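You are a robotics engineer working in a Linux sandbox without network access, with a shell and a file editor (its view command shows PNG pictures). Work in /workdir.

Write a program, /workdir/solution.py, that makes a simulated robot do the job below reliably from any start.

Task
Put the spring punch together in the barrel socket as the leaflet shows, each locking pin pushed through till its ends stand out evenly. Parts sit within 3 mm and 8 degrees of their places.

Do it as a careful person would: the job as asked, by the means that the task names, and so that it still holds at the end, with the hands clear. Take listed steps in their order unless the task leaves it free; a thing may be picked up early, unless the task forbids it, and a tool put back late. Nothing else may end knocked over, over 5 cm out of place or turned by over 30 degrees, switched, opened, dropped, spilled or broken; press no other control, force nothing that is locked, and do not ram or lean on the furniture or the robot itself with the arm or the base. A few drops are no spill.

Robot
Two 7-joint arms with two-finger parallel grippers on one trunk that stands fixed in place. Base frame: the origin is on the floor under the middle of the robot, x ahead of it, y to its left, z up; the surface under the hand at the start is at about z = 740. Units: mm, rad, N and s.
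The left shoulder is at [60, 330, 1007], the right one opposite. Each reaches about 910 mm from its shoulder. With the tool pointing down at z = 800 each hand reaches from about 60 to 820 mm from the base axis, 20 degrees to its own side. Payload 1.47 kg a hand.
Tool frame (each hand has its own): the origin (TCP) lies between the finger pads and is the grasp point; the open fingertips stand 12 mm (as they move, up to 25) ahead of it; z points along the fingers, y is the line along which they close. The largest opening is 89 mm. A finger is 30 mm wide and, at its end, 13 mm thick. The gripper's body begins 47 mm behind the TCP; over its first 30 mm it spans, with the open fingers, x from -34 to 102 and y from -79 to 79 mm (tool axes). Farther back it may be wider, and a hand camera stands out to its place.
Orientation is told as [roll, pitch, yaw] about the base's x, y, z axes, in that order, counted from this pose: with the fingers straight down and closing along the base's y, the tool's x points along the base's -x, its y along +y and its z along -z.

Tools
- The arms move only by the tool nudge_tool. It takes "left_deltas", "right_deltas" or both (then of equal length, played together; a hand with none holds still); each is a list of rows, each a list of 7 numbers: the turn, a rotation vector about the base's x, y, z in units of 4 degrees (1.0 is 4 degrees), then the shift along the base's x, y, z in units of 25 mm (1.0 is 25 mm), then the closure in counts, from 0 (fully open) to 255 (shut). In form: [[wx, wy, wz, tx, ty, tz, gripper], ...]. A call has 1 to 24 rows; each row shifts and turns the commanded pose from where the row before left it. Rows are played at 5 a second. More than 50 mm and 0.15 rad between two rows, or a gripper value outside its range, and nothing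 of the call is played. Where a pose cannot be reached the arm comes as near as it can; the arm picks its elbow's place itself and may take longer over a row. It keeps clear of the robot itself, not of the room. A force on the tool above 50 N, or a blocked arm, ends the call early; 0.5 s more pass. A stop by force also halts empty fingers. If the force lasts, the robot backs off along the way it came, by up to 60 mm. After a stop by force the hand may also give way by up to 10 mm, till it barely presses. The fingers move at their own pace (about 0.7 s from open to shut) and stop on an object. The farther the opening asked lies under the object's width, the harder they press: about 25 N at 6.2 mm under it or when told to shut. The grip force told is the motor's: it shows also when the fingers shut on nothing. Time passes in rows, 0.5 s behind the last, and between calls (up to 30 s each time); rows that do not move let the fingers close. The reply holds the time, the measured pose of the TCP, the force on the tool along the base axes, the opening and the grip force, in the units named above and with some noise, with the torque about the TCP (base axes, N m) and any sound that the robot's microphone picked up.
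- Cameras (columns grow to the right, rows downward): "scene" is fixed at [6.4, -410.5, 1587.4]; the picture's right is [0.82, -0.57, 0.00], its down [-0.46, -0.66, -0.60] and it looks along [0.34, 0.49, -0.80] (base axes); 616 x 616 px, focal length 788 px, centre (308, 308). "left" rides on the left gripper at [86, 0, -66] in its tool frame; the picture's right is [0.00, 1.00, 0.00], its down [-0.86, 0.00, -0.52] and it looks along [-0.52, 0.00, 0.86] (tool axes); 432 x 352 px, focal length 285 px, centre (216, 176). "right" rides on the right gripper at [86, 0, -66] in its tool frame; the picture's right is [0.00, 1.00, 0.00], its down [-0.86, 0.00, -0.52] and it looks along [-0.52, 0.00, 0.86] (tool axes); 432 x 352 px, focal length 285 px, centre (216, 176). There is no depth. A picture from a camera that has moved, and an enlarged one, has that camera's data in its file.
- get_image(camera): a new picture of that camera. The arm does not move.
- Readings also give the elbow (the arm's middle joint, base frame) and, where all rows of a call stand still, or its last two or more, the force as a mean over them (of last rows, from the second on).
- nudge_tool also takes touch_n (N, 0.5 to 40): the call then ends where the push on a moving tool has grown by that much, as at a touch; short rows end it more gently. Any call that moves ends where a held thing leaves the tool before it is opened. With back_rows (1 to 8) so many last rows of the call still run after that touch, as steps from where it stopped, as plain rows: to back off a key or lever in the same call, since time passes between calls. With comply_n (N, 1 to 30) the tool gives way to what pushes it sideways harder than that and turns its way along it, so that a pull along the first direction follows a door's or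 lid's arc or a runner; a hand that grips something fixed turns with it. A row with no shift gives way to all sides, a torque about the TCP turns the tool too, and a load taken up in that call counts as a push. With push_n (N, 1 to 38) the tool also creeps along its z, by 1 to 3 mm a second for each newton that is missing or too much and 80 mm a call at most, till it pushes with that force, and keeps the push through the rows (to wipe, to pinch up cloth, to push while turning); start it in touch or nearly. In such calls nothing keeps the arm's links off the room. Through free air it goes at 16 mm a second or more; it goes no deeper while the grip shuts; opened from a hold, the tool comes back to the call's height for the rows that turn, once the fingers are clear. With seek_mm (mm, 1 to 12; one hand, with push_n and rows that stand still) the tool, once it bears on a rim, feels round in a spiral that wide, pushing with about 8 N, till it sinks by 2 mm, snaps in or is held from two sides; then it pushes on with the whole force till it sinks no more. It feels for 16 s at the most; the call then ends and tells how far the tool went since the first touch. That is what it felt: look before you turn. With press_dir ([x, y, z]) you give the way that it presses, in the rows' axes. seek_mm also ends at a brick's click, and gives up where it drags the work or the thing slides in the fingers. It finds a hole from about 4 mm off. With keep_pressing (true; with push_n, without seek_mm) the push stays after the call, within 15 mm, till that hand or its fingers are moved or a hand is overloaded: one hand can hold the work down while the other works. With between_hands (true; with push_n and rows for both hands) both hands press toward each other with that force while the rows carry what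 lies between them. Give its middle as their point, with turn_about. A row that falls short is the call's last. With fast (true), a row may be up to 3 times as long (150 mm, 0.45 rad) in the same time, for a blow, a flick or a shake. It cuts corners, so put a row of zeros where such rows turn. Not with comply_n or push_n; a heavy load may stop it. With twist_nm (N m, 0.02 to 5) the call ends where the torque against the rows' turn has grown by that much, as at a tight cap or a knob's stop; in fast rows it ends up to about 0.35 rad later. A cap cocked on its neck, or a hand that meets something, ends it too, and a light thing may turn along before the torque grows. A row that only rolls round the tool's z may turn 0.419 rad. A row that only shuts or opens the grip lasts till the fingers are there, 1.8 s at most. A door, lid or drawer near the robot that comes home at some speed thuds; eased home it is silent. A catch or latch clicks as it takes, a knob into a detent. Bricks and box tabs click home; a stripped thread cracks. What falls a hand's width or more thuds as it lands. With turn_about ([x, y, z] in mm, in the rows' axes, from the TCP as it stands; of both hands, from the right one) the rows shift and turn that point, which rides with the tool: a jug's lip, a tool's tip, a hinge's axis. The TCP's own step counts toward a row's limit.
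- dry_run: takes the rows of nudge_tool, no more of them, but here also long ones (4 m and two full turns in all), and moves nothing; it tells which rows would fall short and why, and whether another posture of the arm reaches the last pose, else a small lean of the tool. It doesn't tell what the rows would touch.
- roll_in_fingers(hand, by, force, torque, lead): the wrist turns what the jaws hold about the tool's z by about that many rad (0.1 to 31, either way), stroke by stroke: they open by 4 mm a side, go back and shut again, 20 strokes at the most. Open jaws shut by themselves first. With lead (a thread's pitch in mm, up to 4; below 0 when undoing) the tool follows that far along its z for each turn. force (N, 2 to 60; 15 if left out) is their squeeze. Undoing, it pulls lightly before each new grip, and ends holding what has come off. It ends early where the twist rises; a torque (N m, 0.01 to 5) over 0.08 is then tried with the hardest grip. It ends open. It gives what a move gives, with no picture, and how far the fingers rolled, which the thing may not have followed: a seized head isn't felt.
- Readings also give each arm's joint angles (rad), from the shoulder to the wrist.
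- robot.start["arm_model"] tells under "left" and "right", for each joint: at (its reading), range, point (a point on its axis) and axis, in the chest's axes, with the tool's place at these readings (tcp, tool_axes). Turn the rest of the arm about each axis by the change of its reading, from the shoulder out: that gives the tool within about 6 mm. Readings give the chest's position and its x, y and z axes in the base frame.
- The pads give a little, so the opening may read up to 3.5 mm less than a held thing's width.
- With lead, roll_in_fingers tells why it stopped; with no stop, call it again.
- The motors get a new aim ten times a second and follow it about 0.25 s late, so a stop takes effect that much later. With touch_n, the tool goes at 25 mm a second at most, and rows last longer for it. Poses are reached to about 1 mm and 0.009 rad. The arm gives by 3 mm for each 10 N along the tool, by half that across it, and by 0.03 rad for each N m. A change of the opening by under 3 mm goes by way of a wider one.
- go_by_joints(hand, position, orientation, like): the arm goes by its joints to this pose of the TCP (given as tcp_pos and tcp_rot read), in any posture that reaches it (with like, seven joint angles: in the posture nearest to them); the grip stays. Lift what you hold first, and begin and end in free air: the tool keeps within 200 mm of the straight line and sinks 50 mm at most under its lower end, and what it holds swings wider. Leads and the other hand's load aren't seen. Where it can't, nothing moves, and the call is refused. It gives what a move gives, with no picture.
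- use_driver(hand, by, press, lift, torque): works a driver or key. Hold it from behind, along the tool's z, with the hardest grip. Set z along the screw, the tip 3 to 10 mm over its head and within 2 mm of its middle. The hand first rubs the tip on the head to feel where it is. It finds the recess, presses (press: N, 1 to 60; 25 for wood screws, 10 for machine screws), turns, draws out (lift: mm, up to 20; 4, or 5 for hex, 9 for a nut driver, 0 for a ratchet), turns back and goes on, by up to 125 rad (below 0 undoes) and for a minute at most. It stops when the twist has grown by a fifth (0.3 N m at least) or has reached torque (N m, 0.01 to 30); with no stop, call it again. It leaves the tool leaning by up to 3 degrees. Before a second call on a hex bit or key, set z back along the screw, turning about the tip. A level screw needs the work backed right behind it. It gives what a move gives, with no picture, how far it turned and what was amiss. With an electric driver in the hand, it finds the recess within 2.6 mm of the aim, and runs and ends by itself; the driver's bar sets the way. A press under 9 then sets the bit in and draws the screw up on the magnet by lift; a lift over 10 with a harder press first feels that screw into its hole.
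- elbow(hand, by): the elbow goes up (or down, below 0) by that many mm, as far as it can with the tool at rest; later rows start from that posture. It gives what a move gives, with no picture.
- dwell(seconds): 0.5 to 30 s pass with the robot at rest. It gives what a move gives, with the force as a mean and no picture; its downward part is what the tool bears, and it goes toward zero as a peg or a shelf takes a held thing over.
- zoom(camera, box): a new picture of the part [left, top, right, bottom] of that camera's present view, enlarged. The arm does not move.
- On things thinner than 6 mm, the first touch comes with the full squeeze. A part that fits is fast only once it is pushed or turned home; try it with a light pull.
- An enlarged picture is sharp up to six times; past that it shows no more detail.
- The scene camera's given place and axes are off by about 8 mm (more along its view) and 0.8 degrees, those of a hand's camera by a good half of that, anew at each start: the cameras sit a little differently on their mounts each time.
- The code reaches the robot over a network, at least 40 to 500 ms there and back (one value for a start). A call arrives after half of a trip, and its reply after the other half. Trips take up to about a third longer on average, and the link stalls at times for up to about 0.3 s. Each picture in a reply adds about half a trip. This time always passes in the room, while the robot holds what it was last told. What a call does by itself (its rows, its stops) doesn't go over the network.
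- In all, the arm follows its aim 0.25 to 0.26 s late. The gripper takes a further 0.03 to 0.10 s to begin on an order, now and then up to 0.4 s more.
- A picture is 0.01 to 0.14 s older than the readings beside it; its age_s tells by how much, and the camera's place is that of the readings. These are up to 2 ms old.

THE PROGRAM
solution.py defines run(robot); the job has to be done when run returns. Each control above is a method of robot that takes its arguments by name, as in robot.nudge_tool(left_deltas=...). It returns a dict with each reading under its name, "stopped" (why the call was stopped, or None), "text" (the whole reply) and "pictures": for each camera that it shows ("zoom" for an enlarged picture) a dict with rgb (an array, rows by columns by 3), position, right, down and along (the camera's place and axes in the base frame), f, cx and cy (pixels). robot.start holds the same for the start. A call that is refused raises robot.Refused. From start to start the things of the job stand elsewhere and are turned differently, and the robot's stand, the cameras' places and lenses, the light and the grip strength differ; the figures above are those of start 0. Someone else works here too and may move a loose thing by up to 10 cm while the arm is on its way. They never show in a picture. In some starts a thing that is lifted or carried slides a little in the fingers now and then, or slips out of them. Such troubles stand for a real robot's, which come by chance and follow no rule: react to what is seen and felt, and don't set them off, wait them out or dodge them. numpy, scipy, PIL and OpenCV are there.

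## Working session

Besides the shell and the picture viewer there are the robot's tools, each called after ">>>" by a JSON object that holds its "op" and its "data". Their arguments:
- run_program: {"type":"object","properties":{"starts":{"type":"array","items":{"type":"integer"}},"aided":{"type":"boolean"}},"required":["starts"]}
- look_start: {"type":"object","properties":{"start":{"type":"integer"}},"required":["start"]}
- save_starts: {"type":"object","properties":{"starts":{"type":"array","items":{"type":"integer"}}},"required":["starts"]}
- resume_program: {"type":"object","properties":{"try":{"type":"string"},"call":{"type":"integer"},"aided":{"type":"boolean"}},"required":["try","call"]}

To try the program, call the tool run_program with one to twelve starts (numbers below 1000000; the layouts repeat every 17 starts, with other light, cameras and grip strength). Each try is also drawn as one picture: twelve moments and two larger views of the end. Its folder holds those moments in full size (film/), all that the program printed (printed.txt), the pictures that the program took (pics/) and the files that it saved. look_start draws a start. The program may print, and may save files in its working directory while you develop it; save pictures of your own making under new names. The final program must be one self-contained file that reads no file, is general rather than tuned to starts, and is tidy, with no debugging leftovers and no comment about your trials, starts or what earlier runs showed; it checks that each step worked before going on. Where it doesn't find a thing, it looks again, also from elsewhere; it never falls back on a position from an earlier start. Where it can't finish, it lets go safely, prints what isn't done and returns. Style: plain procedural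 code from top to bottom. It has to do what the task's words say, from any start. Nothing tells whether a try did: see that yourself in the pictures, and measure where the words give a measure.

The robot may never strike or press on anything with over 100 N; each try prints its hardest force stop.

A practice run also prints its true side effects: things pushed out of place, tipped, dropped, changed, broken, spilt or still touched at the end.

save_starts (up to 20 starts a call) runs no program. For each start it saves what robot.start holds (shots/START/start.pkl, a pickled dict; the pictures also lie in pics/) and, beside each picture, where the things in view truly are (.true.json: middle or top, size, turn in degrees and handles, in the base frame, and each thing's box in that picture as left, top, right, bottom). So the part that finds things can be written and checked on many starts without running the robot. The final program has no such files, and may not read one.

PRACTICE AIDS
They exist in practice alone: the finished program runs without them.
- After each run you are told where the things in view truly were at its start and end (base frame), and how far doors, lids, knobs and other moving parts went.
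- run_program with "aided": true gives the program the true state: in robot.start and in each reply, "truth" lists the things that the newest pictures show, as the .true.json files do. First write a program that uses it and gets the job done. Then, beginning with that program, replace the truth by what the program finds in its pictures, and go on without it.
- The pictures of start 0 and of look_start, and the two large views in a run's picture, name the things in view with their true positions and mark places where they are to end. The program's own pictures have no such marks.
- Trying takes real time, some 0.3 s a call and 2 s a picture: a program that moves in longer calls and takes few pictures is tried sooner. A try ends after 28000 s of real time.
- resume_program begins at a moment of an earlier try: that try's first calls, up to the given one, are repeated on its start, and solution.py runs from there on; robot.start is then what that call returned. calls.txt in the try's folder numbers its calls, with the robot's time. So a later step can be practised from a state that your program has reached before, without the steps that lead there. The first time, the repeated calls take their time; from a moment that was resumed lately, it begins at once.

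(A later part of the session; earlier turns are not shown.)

>>> {"op": "run_program", "data": {"starts": [0,1,2,3,5,6], "aided": true}}

```text
start 0: the program ran to its end; ended at 652 s after 417 calls; force stops 0; side effects: none; picture: runs/017_start0/film.png
truly, at the start (base frame, mm): drilled barrel middle [449.0, 73.0, 782.0], turned -78.0 degrees; return spring middle [374.0, 162.0, 768.0], turned -88.0 degrees; pointed plunger middle [375.0, 104.0, 816.0], turned -88.0 degrees; locking pin middle [241.0, -180.0, 743.0], turned -90.0 degrees; outer spring middle [423.0, -129.0, 759.0], turned 65.0 degrees; brass collar middle [254.0, 58.0, 744.0], turned -128.0 degrees; locking pin middle [238.0, -117.0, 743.0], turned 158.0 degrees; pin rest middle [327.0, -160.0, 752.0], turned -90.0 degrees; plunger stand middle [374.0, 164.0, 765.0], turned -88.0 degrees; leaflet middle [653.0, -10.0, 873.0], turned -99.0 degrees; scrap tray middle [442.0, -550.0, 754.0], turned -90.0 degrees
truly, at the end (base frame, mm): drilled barrel middle [317.0, -10.0, 792.0], turned -91.0 degrees; pointed plunger middle [317.0, -9.0, 828.0], turned -90.0 degrees; locking pin middle [317.0, -9.0, 822.0], turned -90.0 degrees; outer spring middle [317.0, -10.0, 854.0], turned 66.0 degrees; brass collar middle [317.0, -10.0, 877.0], turned -129.0 degrees; locking pin middle [317.0, -9.0, 885.0], turned 89.0 degrees; scrap tray middle [442.0, -550.0, 754.0], turned -90.0 degrees; leaflet middle [641.0, -750.0, 873.0], turned -90.0 degrees
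3 41.5] tilt 1 yaw 192 w 24.7 call 114
seated at [317.9  -8.7 792.5] [-0.5, 0.2, -2.1]
  fitted barrel (array([-0.3, -0.4, -0.5]), 0) call 128
== return spring t 196.5 call 128
  hold return spring False believed [-8.2  0.  36.8] [ 29.8   0.  -48.9] true [-8.2  0.4 36.8] tilt 1 yaw 196 w 9.6 call 146
  hold return spring True believed [-8.2  0.  36.8] [ 29.8   0.  -48.9] true [-8.2 -0.1 36.7] tilt 1 yaw 197 w 9.2 call 151
seated at [317.3 -10.1 829. ] [0.4, -0.7, 1.1]
  fitted return spring (array([-0.3,  0.6,  0. ]), 0) call 168
== plunger t 252.5 call 168
  azimuth plunger -89
  hold plunger False believed [-0.8  0.  71.2] [ -0.    0.  -57.3] true [-0.8 -0.3 71.2] tilt 0 yaw 181 w 18.5 call 190
  hold plunger True believed [-0.8  0.  71.2] [ -0.    0.  -57.3] true [-1.5  0.5 71.3] tilt 0 yaw 181 w 18.5 call 196
seated at [316.9 -10.5 827.6] [-0.2, 0.4, 0.1]
  fitted plunger (array([-0.3, -0.4,  0. ]), 0) call 217
  azimuth plunger -90
== 0 t 330.6 call 221
  hold pin False believed [26.9  0.  22.9] [57.3  0.  -0. ] true [26.9 -0.3 22.9] tilt 2 yaw 180 w 6.3 call 239
  hold pin True believed [26.9  0.  22.9] [57.3  0.  -0. ] true [26.2  0.6 22.9] tilt 50 yaw 180 w 6.3 call 243
pin at True [318.9  -4.  822.7] [0.0, 0.9, 0.3]
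  pin (array([-0.3,  9.6,  0. ]), -91) call 262
  pin (array([-0.3,  0.6,  0. ]), -90) call 279
== outer spring t 434.5 call 279
  hold outer spring False believed [ 0.3  0.  21. ] [ -0.2   0.  -57.3] true [-0.7  0.3 21. ] tilt 0 yaw 155 w 24.0 call 297
  hold outer spring True believed [ 0.3  0.  21. ] [ -0.2   0.  -57.3] true [-0.7 -0.  21.5] tilt 0 yaw 155 w 24.0 call 302
seated at [317.3  -8.8 854.5] [0.5, -0.5, 0.4]
  fitted outer spring (array([-0.3, -0.4,  0. ]), 0) call 317
== collar t 493.0 call 317
  hold collar False believed [ 0.8  0.  21.4] [ -0.3   0.  -57.3] true [ 1.1  0.4 21.4] tilt 0 yaw 292 w 25.7 call 334
  hold collar True believed [ 0.8  0.  21.4] [ -0.3   0.  -57.3] true [ 1.   0.3 21.5] tilt 0 yaw 291 w 25.7 call 338
seated at [317.9 -10.8 876.8] [-0.4, 0.2, 0.4]
  fitted collar (array([ 0.7, -1.4,  0. ]), 0) call 355
== 1 t 547.5 call 355
  hold pin False believed [28.7  0.  23.3] [57.3  0.   0.2] true [28.7  0.5 23.3] tilt 7 yaw 359 w 6.1 call 372
  hold pin True believed [28.7  0.  23.3] [57.3  0.   0.2] true [29.3 -0.1 22.6] tilt 7 yaw 359 w 6.1 call 377
pin at False [318.5  -8.3 885.7] [-0.3, 0.5, 1.7]
  pin (array([-0.3,  3.6, -1. ]), 90) call 400
  pin (array([-0.3,  0.6, -1. ]), 89) call 415
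end t 652.3

start 1: the program ran to its end; ended at 715 s after 511 calls; force stops 0; side effects: none; picture: runs/017_start1/film.png
truly, at the start (base frame, mm): drilled barrel middle [412.0, 240.0, 782.0], turned -179.0 degrees; return spring middle [283.0, 102.0, 768.0], turned -69.0 degrees; pointed plunger middle [304.0, 48.0, 816.0], turned -69.0 degrees; locking pin middle [385.0, -199.0, 743.0], turned 111.0 degrees; outer spring middle [346.0, -37.0, 759.0], turned 70.0 degrees; brass collar middle [320.0, -193.0, 744.0], turned 68.0 degrees; locking pin middle [249.0, -62.0, 743.0], turned -32.0 degrees; plunger stand middle [282.0, 104.0, 765.0], turned -69.0 degrees; pin rest middle [327.0, -260.0, 752.0], turned -90.0 degrees; leaflet middle [615.0, -118.0, 873.0], turned -98.0 degrees
truly, at the end (base frame, mm): drilled barrel middle [317.0, -110.0, 792.0], turned 89.0 degrees; pointed plunger middle [317.0, -110.0, 828.0], turned -91.0 degrees; locking pin middle [317.0, -110.0, 885.0], turned -90.0 degrees; outer spring middle [317.0, -110.0, 854.0], turned 73.0 degrees; brass collar middle [317.0, -110.0, 877.0], turned 69.0 degrees; locking pin middle [317.0, -109.0, 822.0], turned -91.0 degrees; scrap tray middle [442.0, -650.0, 754.0], turned -90.0 degrees
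0.3, -1.4,  0. ]), 0) call 205
== plunger t 281.3 call 205
  azimuth plunger -68
  hold plunger False believed [-0.8  0.  69.7] [  0.2   0.  -57.3] true [-0.8 -0.3 69.7] tilt 0 yaw 172 w 18.4 call 227
  hold plunger True believed [-0.8  0.  69.7] [  0.2   0.  -57.3] true [-0.7 -0.1 69.2] tilt 0 yaw 172 w 18.4 call 232
seated at [ 316.6 -110.3  827.4] [-0.4, 0.3, -0.7]
  fitted plunger (array([-0.3, -1.4,  0. ]), 0) call 252
  azimuth plunger -90
== 0 t 346.6 call 256
  hold pin False believed [29.6  0.  21.8] [57.3  0.  -0.5] true [29.5 -0.  21.8] tilt 13 yaw 182 w 6.0 call 272
  hold pin True believed [29.6  0.  21.8] [57.3  0.  -0.5] true [29.  -0.3 22.5] tilt 41 yaw 181 w 6.0 call 277
pin at True [ 317.6 -102.4  822.3] [-0.4, 1.5, 2.6]
  pin (array([0.7, 8.6, 0. ]), -90) call 299
  pin (array([-0.3,  0.6,  0. ]), -91) call 319
== outer spring t 447.2 call 319
  hold outer spring False believed [ 0.3  0.  22.6] [ -0.    0.  -57.3] true [-0.5  0.1 22.6] tilt 0 yaw 220 w 23.5 call 337
  hold outer spring True believed [ 0.3  0.  22.6] [ -0.    0.  -57.3] true [ 0.7  0.3 22. ] tilt 0 yaw 222 w 23.3 call 343
seated at [ 318.2 -109.3  854. ] [0.3, 0.0, 0.3]
  fitted outer spring (array([-0.3, -0.4,  0. ]), 0) call 362
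== collar t 505.4 call 362
  hold collar False believed [-0.8  0.  22.2] [  0.2   0.  -57.3] true [-0.8 -0.4 22.2] tilt 0 yaw 338 w 25.4 call 381
  hold collar True believed [-0.8  0.  22.2] [  0.2   0.  -57.3] true [ 0.3  0.1 22. ] tilt 0 yaw 338 w 25.4 call 385
seated at [ 318.1 -109.8  877.5] [-0.4, -0.1, 0.4]
  fitted collar (array([ 0.7, -0.4,  0. ]), 0) call 402
== 1 t 556.9 call 402
  hold pin False believed [27.8  0.  22. ] [57.3  0.  -0.1] true [28.7  0.4 22. ] tilt 4 yaw 181 w 6.0 call 419
   STOP 421 stopped in row 10 (right hand): the held thing left the tool; the commanded pose is now the measured one
   NOTE 421 heard: thud
SETBACK stopped in row 10 (right hand): the held thing left the tool; the commanded pose is now the measured one call 421
survey: [('pin', [361.0, -192.0, 743.0])] ['robot', 'stand', 'leaflet', 'rest', 'socket']
== 1 t 624.7 call 450
  hold pin False believed [29.2  0.  22.3] [57.3  0.  -0.4] true [29.2  0.7 22.3] tilt 169 yaw 0 w 5.9 call 466
  hold pin True believed [29.2  0.  22.3] [57.3  0.  -0.4] true [29.5 -0.  22.3] tilt 169 yaw 1 w 5.9 call 470
pin at False [ 316.7 -109.4  886.4] [0.9, -0.1, -0.2]
  pin (array([-0.3, -1.4, -1. ]), -90) call 494
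  pin (array([-0.3, -0.4, -1. ]), -90) call 509
end t 715.3

start 2: the program ran to its end; ended at 753 s after 533 calls; force stops 0; side effects: none; picture: runs/017_start2/film.png
truly, at the start (base frame, mm): drilled barrel middle [216.0, -134.0, 753.0], turned -91.0 degrees; return spring middle [386.0, 91.0, 768.0], turned -127.0 degrees; pointed plunger middle [351.0, 45.0, 816.0], turned -127.0 degrees; locking pin middle [477.0, -115.0, 743.0], turned 112.0 degrees; outer spring middle [426.0, -90.0, 759.0], turned -4.0 degrees; brass collar middle [481.0, -128.0, 747.0], turned 143.0 degrees; locking pin middle [262.0, 38.0, 743.0], turned -5.0 degrees; pin rest middle [327.0, -260.0, 752.0], turned -90.0 degrees; plunger stand middle [387.0, 92.0, 765.0], turned -127.0 degrees; leaflet middle [633.0, -68.0, 873.0], turned -84.0 degrees
truly, at the end (base frame, mm): drilled barrel middle [317.0, -110.0, 792.0], turned 90.0 degrees; pointed plunger middle [317.0, -110.0, 828.0], turned -90.0 degrees; locking pin middle [317.0, -109.0, 885.0], turned 90.0 degrees; outer spring middle [317.0, -110.0, 854.0], turned -4.0 degrees; brass collar middle [317.0, -110.0, 877.0], turned 145.0 degrees; locking pin middle [317.0, -110.0, 822.0], turned 90.0 degrees; scrap tray middle [442.0, -650.0, 754.0], turned -90.0 degrees
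 SLID [-1.3 -0.6 -0.7]
seated at [ 317.7 -109.4  792.5] [0.0, 0.1, -2.2]
  fitted barrel (array([-0.3, -0.4, -0.5]), 0) call 233
== return spring t 341.2 call 233
  hold return spring False believed [-0.   0.  39.8] [  0.1   0.  -57.3] true [-0.  -0.  39.8] tilt 0 yaw 203 w 9.6 call 249
  hold return spring True believed [-0.   0.  39.8] [  0.1   0.  -57.3] true [ 0.7 -0.  39.2] tilt 0 yaw 202 w 9.6 call 254
seated at [ 317.7 -111.2  821.2] [-0.3, -1.1, 2.0]
  fitted return spring (array([-0.3, -1.4,  0. ]), 0) call 271
== plunger t 389.6 call 271
  azimuth plunger -127
  hold plunger False believed [-0.9  0.  69.2] [  0.2   0.  -57.3] true [-0.9 -0.1 69.2] tilt 0 yaw 8 w 18.2 call 293
  hold plunger True believed [-0.9  0.  69.2] [  0.2   0.  -57.3] true [-1.5 -0.1 69.4] tilt 1 yaw 8 w 18.2 call 299
seated at [ 318.2 -110.2  828.4] [0.3, 0.8, 2.1]
  fitted plunger (array([-0.3, -1.4,  0. ]), 0) call 320
  azimuth plunger -90
== 0 t 458.1 call 324
  hold pin False believed [27.5  0.  22.7] [57.3  0.   0.3] true [27.4  0.1 22.7] tilt 4 yaw 180 w 5.9 call 344
  hold pin True believed [27.5  0.  22.7] [57.3  0.   0.3] true [27.   0.1 22.4] tilt 59 yaw 180 w 5.9 call 351
pin at False [ 317.6 -111.7  822.2] [-0.2, 0.8, -0.1]
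  pin (array([-0.3, -3.4,  0. ]), 90) call 370
  pin (array([-0.3, -1.4,  0. ]), 90) call 388
  pin (array([-0.3, -0.4,  0. ]), 90) call 404
== outer spring t 586.8 call 404
  hold outer spring False believed [ 0.3  0.  22.4] [ -0.    0.  -57.3] true [ 0.3  0.4 22.4] tilt 0 yaw 86 w 24.1 call 421
  hold outer spring True believed [ 0.3  0.  22.4] [ -0.    0.  -57.3] true [-0.4 -0.3 22.7] tilt 0 yaw 86 w 24.1 call 428
seated at [ 316.7 -109.3  853.9] [-1.1, -0.4, 0.5]
  fitted outer spring (array([-0.3, -0.4,  0. ]), 0) call 447
== collar t 639.9 call 447
  hold collar False believed [ 0.1  0.  23.9] [ -0.    0.  -57.3] true [ 0.8  0.7 24.3] tilt 15 yaw 189 w 26.0 call 468
  hold collar True believed [ 0.1  0.  23.9] [ -0.    0.  -57.3] true [ 1.   0.4 24.6] tilt 6 yaw 189 w 26.0 call 473
seated at [ 317.1 -109.   879. ] [1.0, -0.9, 0.4]
  fitted collar (array([-0.3,  0.6,  0. ]), 0) call 487
== 1 t 689.0 call 487
  hold pin False believed [28.8  0.  22.3] [57.3  0.  -0.2] true [28.8  0.5 22.3] tilt 10 yaw 0 w 6.1 call 503
  hold pin True believed [28.8  0.  22.3] [57.3  0.  -0.2] true [28.6 -0.2 21.9] tilt 10 yaw 0 w 6.1 call 510
pin at False [ 316.9 -110.2  886.3] [0.1, -0.8, 1.1]
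  pin (array([-0.3,  0.6, -1. ]), 90) call 531
end t 753.2

start 3: the program ran to its end; ended at 584 s after 490 calls; force stops 0; side effects: none; picture: runs/017_start3/film.png
truly, at the start (base frame, mm): drilled barrel middle [482.0, 63.0, 782.0], turned -71.0 degrees; return spring middle [394.0, 41.0, 768.0], turned -82.0 degrees; pointed plunger middle [402.0, -16.0, 816.0], turned -82.0 degrees; locking pin middle [277.0, -370.0, 743.0], turned 80.0 degrees; outer spring middle [375.0, -154.0, 759.0], turned -125.0 degrees; brass collar middle [243.0, 43.0, 744.0], turned 90.0 degrees; locking pin middle [248.0, -55.0, 743.0], turned -101.0 degrees; pin rest middle [327.0, -260.0, 752.0], turned -90.0 degrees; leaflet middle [608.0, -210.0, 873.0], turned -82.0 degrees; plunger stand middle [394.0, 43.0, 765.0], turned -82.0 degrees
truly, at the end (base frame, mm): drilled barrel middle [317.0, -110.0, 792.0], turned -91.0 degrees; pointed plunger middle [317.0, -110.0, 828.0], turned -91.0 degrees; locking pin middle [317.0, -109.0, 885.0], turned -90.0 degrees; outer spring middle [317.0, -110.0, 854.0], turned -109.0 degrees; brass collar middle [317.0, -110.0, 877.0], turned 89.0 degrees; locking pin middle [317.0, -109.0, 822.0], turned -90.0 degrees; scrap tray middle [442.0, -650.0, 754.0], turned -90.0 degrees
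yaw 203 w 9.7 call 150
   SLID [-1.   0.8  1.1]
seated at [ 317.9 -108.6  819.9] [0.6, -0.3, 2.2]
  fitted return spring (array([-0.3, -0.4,  0. ]), 0) call 170
== plunger t 189.0 call 170
  azimuth plunger -82
  hold plunger False believed [ 1.   0.  71.6] [  0.    0.  -57.3] true [ 1.   0.2 71.6] tilt 1 yaw 173 w 18.3 call 194
  hold plunger True believed [ 1.   0.  71.6] [  0.    0.  -57.3] true [ 0.9  0.9 71.9] tilt 0 yaw 173 w 18.3 call 199
seated at [ 316.7 -109.6  827.9] [-0.2, 0.7, 0.4]
  fitted plunger (array([-1.3, -0.4,  0. ]), 0) call 218
  azimuth plunger -90
== 0 t 248.5 call 222
  hold pin False believed [27.5  0.  22.5] [57.3  0.  -0. ] true [27.5  0.3 22.5] tilt 2 yaw 180 w 6.0 call 240
  hold pin True believed [27.5  0.  22.5] [57.3  0.  -0. ] true [26.6  0.5 22.3] tilt 57 yaw 180 w 6.0 call 246
touch at [318.5 -81.5 821.6]
pin at True [ 320.  -104.   822.7] [0.0, 0.7, 0.6]
  pin (array([-0.3,  9.6,  0. ]), -93) call 271
  pin (array([-0.3,  0.6,  0. ]), -90) call 289
== outer spring t 335.5 call 289
  hold outer spring False believed [ 1.9  0.  21.9] [ 16.6   0.  -54.8] true [ 1.9 -0.4 21.9] tilt 0 yaw 311 w 23.4 call 307
  hold outer spring True believed [ 1.9  0.  21.9] [ 16.6   0.  -54.8] true [ 1.8  0.2 22. ] tilt 0 yaw 312 w 23.4 call 312
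seated at [ 318.2 -109.6  854.2] [0.0, -1.1, 2.0]
  fitted outer spring (array([ 0.7, -0.4,  0. ]), 0) call 328
== collar t 378.5 call 328
  hold collar False believed [-0.4  0.  21.7] [ -0.    0.  -57.3] true [-0.4  0.5 21.7] tilt 0 yaw 180 w 26.0 call 346
  hold collar True believed [-0.4  0.  21.7] [ -0.    0.  -57.3] true [ 0.2 -0.5 21.2] tilt 0 yaw 180 w 26.0 call 351
seated at [ 316.8 -108.6  876.9] [-0.1, 0.1, 0.2]
  fitted collar (array([-0.3,  0.6,  0. ]), 0) call 368
== 1 t 418.8 call 368
  hold pin False believed [-4.6  0.  32.4] [-40.2   0.  -40.9] true [-4.6  0.2 32.4] tilt 2 yaw 179 w 6.0 call 385
  hold pin True believed [-4.6  0.  32.4] [-40.2   0.  -40.9] true [-4.5  0.3 32.1] tilt 2 yaw 180 w 6.0 call 391
  hold pin False believed [27.8  0.  23.1] [57.3  0.   0. ] true [27.8 -0.2 23.1] tilt 13 yaw 179 w 5.8 call 411
  hold pin True believed [27.8  0.  23.1] [57.3  0.   0. ] true [28.8  0.7 22.4] tilt 13 yaw 179 w 5.8 call 417
pin at False [ 317.5 -109.5  886.7] [-1.1, -0.4, -1.8]
  pin (array([-0.3, 13.6, -1. ]), -88) call 439
  pin (array([-0.3,  2.6, -1. ]), -90) call 458
  pin (array([-0.3,  2.6, -1. ]), -90) call 473
  pin (array([-0.3,  0.6, -1. ]), -90) call 488
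end t 584.0

start 5: the program ran to its end; ended at 585 s after 495 calls; force stops 0; side effects: none; picture: runs/017_start5/film.png
truly, at the start (base frame, mm): drilled barrel middle [271.0, 49.0, 782.0], turned 78.0 degrees; return spring middle [429.0, 77.0, 768.0], turned -110.0 degrees; pointed plunger middle [409.0, 22.0, 816.0], turned -110.0 degrees; locking pin middle [260.0, -370.0, 743.0], turned 33.0 degrees; outer spring middle [315.0, 20.0, 759.0], turned -83.0 degrees; brass collar middle [295.0, -28.0, 744.0], turned -14.0 degrees; locking pin middle [250.0, -91.0, 743.0], turned -34.0 degrees; pin rest middle [327.0, -260.0, 752.0], turned -90.0 degrees; leaflet middle [654.0, -77.0, 873.0], turned -103.0 degrees; plunger stand middle [430.0, 79.0, 765.0], turned -110.0 degrees
truly, at the end (base frame, mm): drilled barrel middle [317.0, -110.0, 792.0], turned 89.0 degrees; pointed plunger middle [317.0, -110.0, 828.0], turned 90.0 degrees; locking pin middle [317.0, -109.0, 885.0], turned -90.0 degrees; outer spring middle [317.0, -110.0, 854.0], turned -82.0 degrees; brass collar middle [317.0, -110.0, 877.0], turned -28.0 degrees; locking pin middle [317.0, -110.0, 822.0], turned -91.0 degrees; scrap tray middle [442.0, -650.0, 754.0], turned -90.0 degrees
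 believed [ 1.   0.  38.8] [ -0.3   0.  -57.3] true [ 0.3 -0.4 38.8] tilt 1 yaw 205 w 9.7 call 200
  hold return spring True believed [ 1.   0.  38.8] [ -0.3   0.  -57.3] true [ 0.7  0.3 38.7] tilt 1 yaw 204 w 9.7 call 204
seated at [ 316.8 -109.8  821.7] [0.2, -0.5, 1.5]
  fitted return spring (array([-1.3, -1.4,  0. ]), 0) call 224
== plunger t 253.3 call 224
  azimuth plunger -110
  hold plunger False believed [ 0.3  0.  72.1] [ -0.1   0.  -57.3] true [ 0.3 -0.7 72.1] tilt 0 yaw 355 w 18.6 call 248
  hold plunger True believed [ 0.3  0.  72.1] [ -0.1   0.  -57.3] true [-0.6  0.2 72. ] tilt 1 yaw 355 w 18.6 call 254
seated at [ 317.8 -109.1  827.5] [-1.2, -0.7, -1.0]
  fitted plunger (array([-0.3, -0.4,  0. ]), 0) call 275
  azimuth plunger 90
== 0 t 317.0 call 279
  hold pin False believed [27.5  0.  23. ] [57.3  0.  -0.2] true [27.5 -0.8 23. ] tilt 6 yaw 180 w 6.0 call 297
  hold pin True believed [27.5  0.  23. ] [57.3  0.  -0.2] true [28.1  0.  22.4] tilt 61 yaw 180 w 6.0 call 302
pin at True [ 318.9 -104.5  823.1] [0.4, 2.3, 0.6]
  pin (array([-0.3,  8.6,  0. ]), -90) call 325
  pin (array([-0.3, -0.4,  0. ]), -91) call 342
== outer spring t 399.8 call 342
  hold outer spring False believed [-0.2  0.  21.3] [ -0.4   0.  -57.3] true [-0.2 -0.4 21.3] tilt 0 yaw 188 w 23.7 call 360
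  hold outer spring True believed [-0.2  0.  21.3] [ -0.4   0.  -57.3] true [-0.5  0.3 21.7] tilt 0 yaw 188 w 23.7 call 365
seated at [ 317.2 -109.6  853.7] [-0.1, -0.1, 0.2]
  fitted outer spring (array([-0.3, -0.4,  0. ]), 0) call 384
== collar t 446.0 call 384
  hold collar False believed [ 0.2  0.  22.4] [ -0.    0.  -57.3] true [ 0.2 -0.7 22.4] tilt 0 yaw 61 w 25.7 call 401
  hold collar True believed [ 0.2  0.  22.4] [ -0.    0.  -57.3] true [-0.4 -0.7 22.1] tilt 0 yaw 62 w 25.7 call 405
seated at [ 317.  -108.5  877.2] [0.2, -0.4, 2.2]
  fitted collar (array([-0.3,  0.6,  0. ]), 0) call 419
== 1 t 481.5 call 419
  hold pin False believed [-26.    0.   17.6] [51.5  0.  25. ] true [-26.   -0.2  17.6] tilt 1 yaw 0 w 6.2 call 440
  hold pin True believed [-26.    0.   17.6] [51.5  0.  25. ] true [-26.2   0.2  17.3] tilt 1 yaw 0 w 6.2 call 447
  hold pin False believed [28.7  0.  22.7] [57.3  0.  -0. ] true [28.7  0.5 22.7] tilt 14 yaw 1 w 5.9 call 469
  hold pin True believed [28.7  0.  22.7] [57.3  0.  -0. ] true [28.7 -0.2 23.1] tilt 14 yaw 0 w 5.9 call 474
pin at False [ 317.3 -108.6  886.2] [-0.1, -0.8, 0.0]
  pin (array([-0.3,  0.6, -1. ]), -90) call 493
end t 584.7

start 6: the program crashed; ended at 186 s after 134 calls; force stops 0; side effects: none; picture: runs/017_start6/film.png
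truly, at the start (base frame, mm): drilled barrel middle [288.0, 93.0, 782.0], turned 26.0 degrees; return spring middle [354.0, 214.0, 768.0], turned -99.0 degrees; pointed plunger middle [346.0, 157.0, 816.0], turned -99.0 degrees; locking pin middle [306.0, 25.0, 751.0], turned -19.0 degrees; outer spring middle [429.0, 160.0, 759.0], turned -172.0 degrees; brass collar middle [226.0, -63.0, 744.0], turned -71.0 degrees; locking pin middle [396.0, -78.0, 743.0], turned 44.0 degrees; leaflet middle [558.0, -109.0, 873.0], turned -86.0 degrees; pin rest middle [327.0, -160.0, 752.0], turned -90.0 degrees; plunger stand middle [354.0, 216.0, 765.0], turned -99.0 degrees
truly, at the end (base frame, mm): drilled barrel middle [514.0, 200.0, 782.0], turned 11.0 degrees; pointed plunger middle [346.0, 157.0, 816.0], turned -99.0 degrees; locking pin middle [304.0, 24.0, 751.0], turned -19.0 degrees; outer spring middle [429.0, 160.0, 759.0], turned -172.0 degrees; brass collar middle [226.0, -63.0, 744.0], turned -71.0 degrees; locking pin middle [396.0, -78.0, 743.0], turned 44.0 degrees; plunger stand middle [354.0, 216.0, 765.0], turned -99.0 degrees; pin rest middle [327.0, -160.0, 752.0], turned -90.0 degrees; leaflet middle [558.0, -109.0, 873.0], turned -86.0 degrees; scrap tray middle [442.0, -550.0, 754.0], turned -90.0 degrees; leaflet middle [641.0, -750.0, 873.0], turned -90.0 degrees
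survey: [('barrel', [288.0, 93.0, 782.0]), ('return spring', [354.0, 214.0, 768.0]), ('plunger', [346.0, 157.0, 816.0]), ('pin', [306.0, 25.0, 751.0]), ('outer spring', [429.0, 160.0, 759.0]), ('collar', [226.0, -63.0, 744.0]), ('pin', [396.0, -78.0, 743.0])] ['robot', 'stand', 'leaflet', 'rest', 'socket']
  azimuth barrel 26
  hold barrel False believed [ 0.3  0.  43.8] [  0.2   0.  -57.3] true [ 0.3 -0.3 42.8] tilt 0 yaw 191 w 24.8 call 108
  hold barrel True believed [ 0.3  0.  43.8] [  0.2   0.  -57.3] true [ 0.4 -0.2 45.1] tilt 0 yaw 191 w 24.8 call 112
  hold pin False believed [26.7  0.  22.4] [57.3  0.   0.2] true [26.7 -0.2 22.4] tilt 52 yaw 180 w 6.2 call 132
   STOP 134 stopped in row 1 (left hand): the held thing left the tool; the commanded pose is now the measured one
Traceback (most recent call last):
  File "solution.py", line 1110, in run
    make_room()
    ~~~~~~~~~^^
  File "solution.py", line 677, in make_room
    move_aside(parts[:1], (lambda held: pin_poses(held, 1)) if parts[0].kind == "pin" else seat_poses)
    ~~~~~~~~~~^^^^^^^^^^^^^^^^^^^^^^^^^^^^^^^^^^^^^^^^^^^^^^^^^^^^^^^^^^^^^^^^^^^^^^^^^^^^^^^^^^^^^^^^
  File "solution.py", line 645, in move_aside
    put_down(grip.hand, in_room(grip.hand).axis, goals)
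    ~~~~~~~~^^^^^^^^^^^^^^^^^^^^^^^^^^^^^^^^^^^^^^^^^^^
  File "solution.py", line 708, in put_down
    go_before(hand, [option])
    ~~~~~~~~~^^^^^^^^^^^^^^^^
  File "solution.py", line 613, in go_before
    travel(hand, place - way, axes)
    ~~~~~~^^^^^^^^^^^^^^^^^^^^^^^^^
  File "solution.py", line 403, in travel
    play(hand, poses)
    ~~~~^^^^^^^^^^^^^
  File "solution.py", line 298, in play
    raise Setback(reason)
<run_path>.Setback: stopped in row 1 (left hand): the held thing left the tool; the commanded pose is now the measured one
```

```bash
cd /workdir && ls && ls src dev && wc -l src/*.py && cat src/a_head.py src/c_cam.py
```

```text
dev
mk.sh
pics
runs
shots
solution.py
src
start0
dev:
base.py
cal1.py
e1.py
e10.py
e2.py
e3.py
e4.py
e5.py
e6.py
e7.py
e8.py
e9.py
fake.py
grid.py
hy.py
hy2.py
lay.py
mont.py
show.py
vis0.py

src:
a_head.py
b_motion.py
c_cam.py
e_act.py
t_kin.py
z_truth.py
   96 src/a_head.py
  340 src/b_motion.py
   52 src/c_cam.py
  438 src/e_act.py
   14 src/t_kin.py
  210 src/z_truth.py
 1150 total
"""Assemble the spring punch in the barrel socket, in the order of the leaflet.

Units are mm, rad and N; places are in the base frame unless a name says otherwise.
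"""
from types import SimpleNamespace as Record

import cv2
import numpy as np
from scipy import ndimage

HANDS = ("left", "right")
SIDE = {"left": 1, "right": -1}
OTHER = {"left": "right", "right": "left"}
X, Y, Z = np.eye(3)
DOWN = np.diag([-1.0, 1.0, -1.0])
SHUT = 255
FREE_AIR = 1085.0

# The hand camera as it is meant to sit: its place and its right, down and along, in tool axes.
CAMERA_PLACE = np.array([86.0, 0.0, -66.0])
CAMERA_AXES = np.array([[0, 1, 0], [-0.8558, 0, -0.5173], [-0.5173, 0, 0.8558]])
CAMERA_LEAN = np.arctan2(0.5173, 0.8558)

# Radius and length of each part; a part's axis points to the end that is on top once it is fitted.
SIZE = {"barrel": (12.5, 85), "return spring": (5, 48), "plunger": (9, 140), "pin": (3, 40),
        "outer spring": (12, 38), "collar": (13, 8)}
POINT_LENGTH = 44
DRILLED = ("barrel", "plunger")

cell = Record()


class Setback(Exception):
    """A step did not go as planned and may be tried again."""


# ---------------------------------------------------------------- geometry

def unit(vector):
    return vector / (np.linalg.norm(vector, axis=-1, keepdims=True) + 1e-12)


def turn(vector):
    """Rotation matrix of a rotation vector."""
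    return cv2.Rodrigues(np.asarray(vector, float))[0]


def turn_vector(rotation):
    return cv2.Rodrigues(rotation)[0].ravel()


def swing(start, goal):
    """Rotation vector of the shortest turn from one direction to another."""
    normal = np.cross(start, goal)
    return unit(normal) * np.arctan2(np.linalg.norm(normal), start @ goal)


def heading(angle):
    return np.array([np.cos(angle), np.sin(angle), 0.0])


def azimuth(direction):
    return np.arctan2(direction[1], direction[0])


def wrap(angle, period=2 * np.pi):
    return (angle + period / 2) % period - period / 2


def axes_along(axis):
    """A rotation whose third column is the given direction."""
    across = unit(np.cross(Z if abs(axis[2]) < 0.9 else X, axis))
    return np.column_stack([across, np.cross(axis, across), axis])


def tool_axes(yaw, pitch=0.0, roll=0.0):
    """The tool pointing down, pitched about its closing line, rolled about its x and then yawed."""
    return turn(yaw * Z) @ turn(roll * X) @ turn(pitch * Y) @ DOWN


def yaw_and_tilt(axes):
    tilt = swing(-Z, axes[:, 2])
    flat = turn(-tilt) @ axes @ DOWN
    return np.arctan2(flat[1, 0], flat[0, 0]), tilt


def new_part(kind, middle, axis=Z, bore=None):
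    """A part with its pose; bore is the direction of its cross hole, where that is known."""
    return Record(kind=kind, middle=middle, axis=axis, bore=bore)


def moved(part, rotation, shift):
    return new_part(part.kind, rotation @ part.middle + shift, rotation @ part.axis,
                    None if part.bore is None else rotation @ part.bore)


# ---------------------------------------------------------------- pictures

def camera_pose(view, mount):
    """Place and axes (rows) of a hand camera whose mount is off by this shift and rotation vector."""
    return view.tcp + view.tool @ (CAMERA_PLACE + mount[:3]), CAMERA_AXES @ (view.tool @ turn(mount[3:])).T


def project(view, points):
    local = (points - view.place) @ view.axes.T
    return local[..., :2] / local[..., 2:] * view.focal + view.centre


def take_view(hand, target=None, width=None):
    """A picture from a hand camera, enlarged to show about width mm around the target."""
    view = Record(hand=hand, focal=cell.focal[hand], centre=np.array([216.0, 176.0]),
                  opening=cell.reading[hand + "_grip_width"])
    view.tcp, view.tool = pose_now(hand)
    view.place, view.axes = camera_pose(view, cell.mount[hand])
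    share = 16 if target is None else width * view.focal / ((target - view.place) @ view.axes[2]) / 27
    if share > 15:
        picture = cell.robot.get_image(camera=hand)["pictures"][hand]
    else:
        size = np.array([27, 22]) * max(3, int(np.ceil(share)))
        corner = np.clip(project(view, target) - size / 2, 0, [432, 352] - size).astype(int)
        picture = cell.robot.zoom(camera=hand, box=[*corner.tolist(), *(corner + size).tolist()])["pictures"]["zoom"]
    view.rgb, view.focal = picture["rgb"], picture["f"]
    view.centre = np.array([picture["cx"], picture["cy"]])
    return view


def viewpoint(target, axes, distance):
    """The TCP at which the camera has the target in the middle of its picture."""
    return target - axes @ (CAMERA_AXES[2] * distance + CAMERA_PLACE)


def begin(robot):
    start = robot.start
    cell.robot, cell.reading = robot, start
    cell.chest = np.array([0.0, 0.0, start["chest position"][2]])
    cell.model = {hand: {key: np.array(value, float) for key, value in start["arm_model"][hand].items()}
                  for hand in HANDS}
    cell.focal = {hand: start["pictures"][hand]["f"] for hand in HANDS}
    cell.mount = {hand: np.zeros(6) for hand in HANDS}
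    cell.aim = {hand: pose_now(hand) for hand in HANDS}
    cell.closure = {hand: 0.0 for hand in HANDS}
    cell.held = {hand: None for hand in HANDS}
    cell.bench = 740.0
    cell.loose, cell.fitted = [], []
    cell.fixtures = {"robot": [rod(shoulder(hand) - 270 * Z, shoulder(hand) + 70 * Z, 70) for hand in HANDS]
                     + [rod(np.array([-95.0, 0, 740]), np.array([-95.0, 0, 1600]), 40)]}
```

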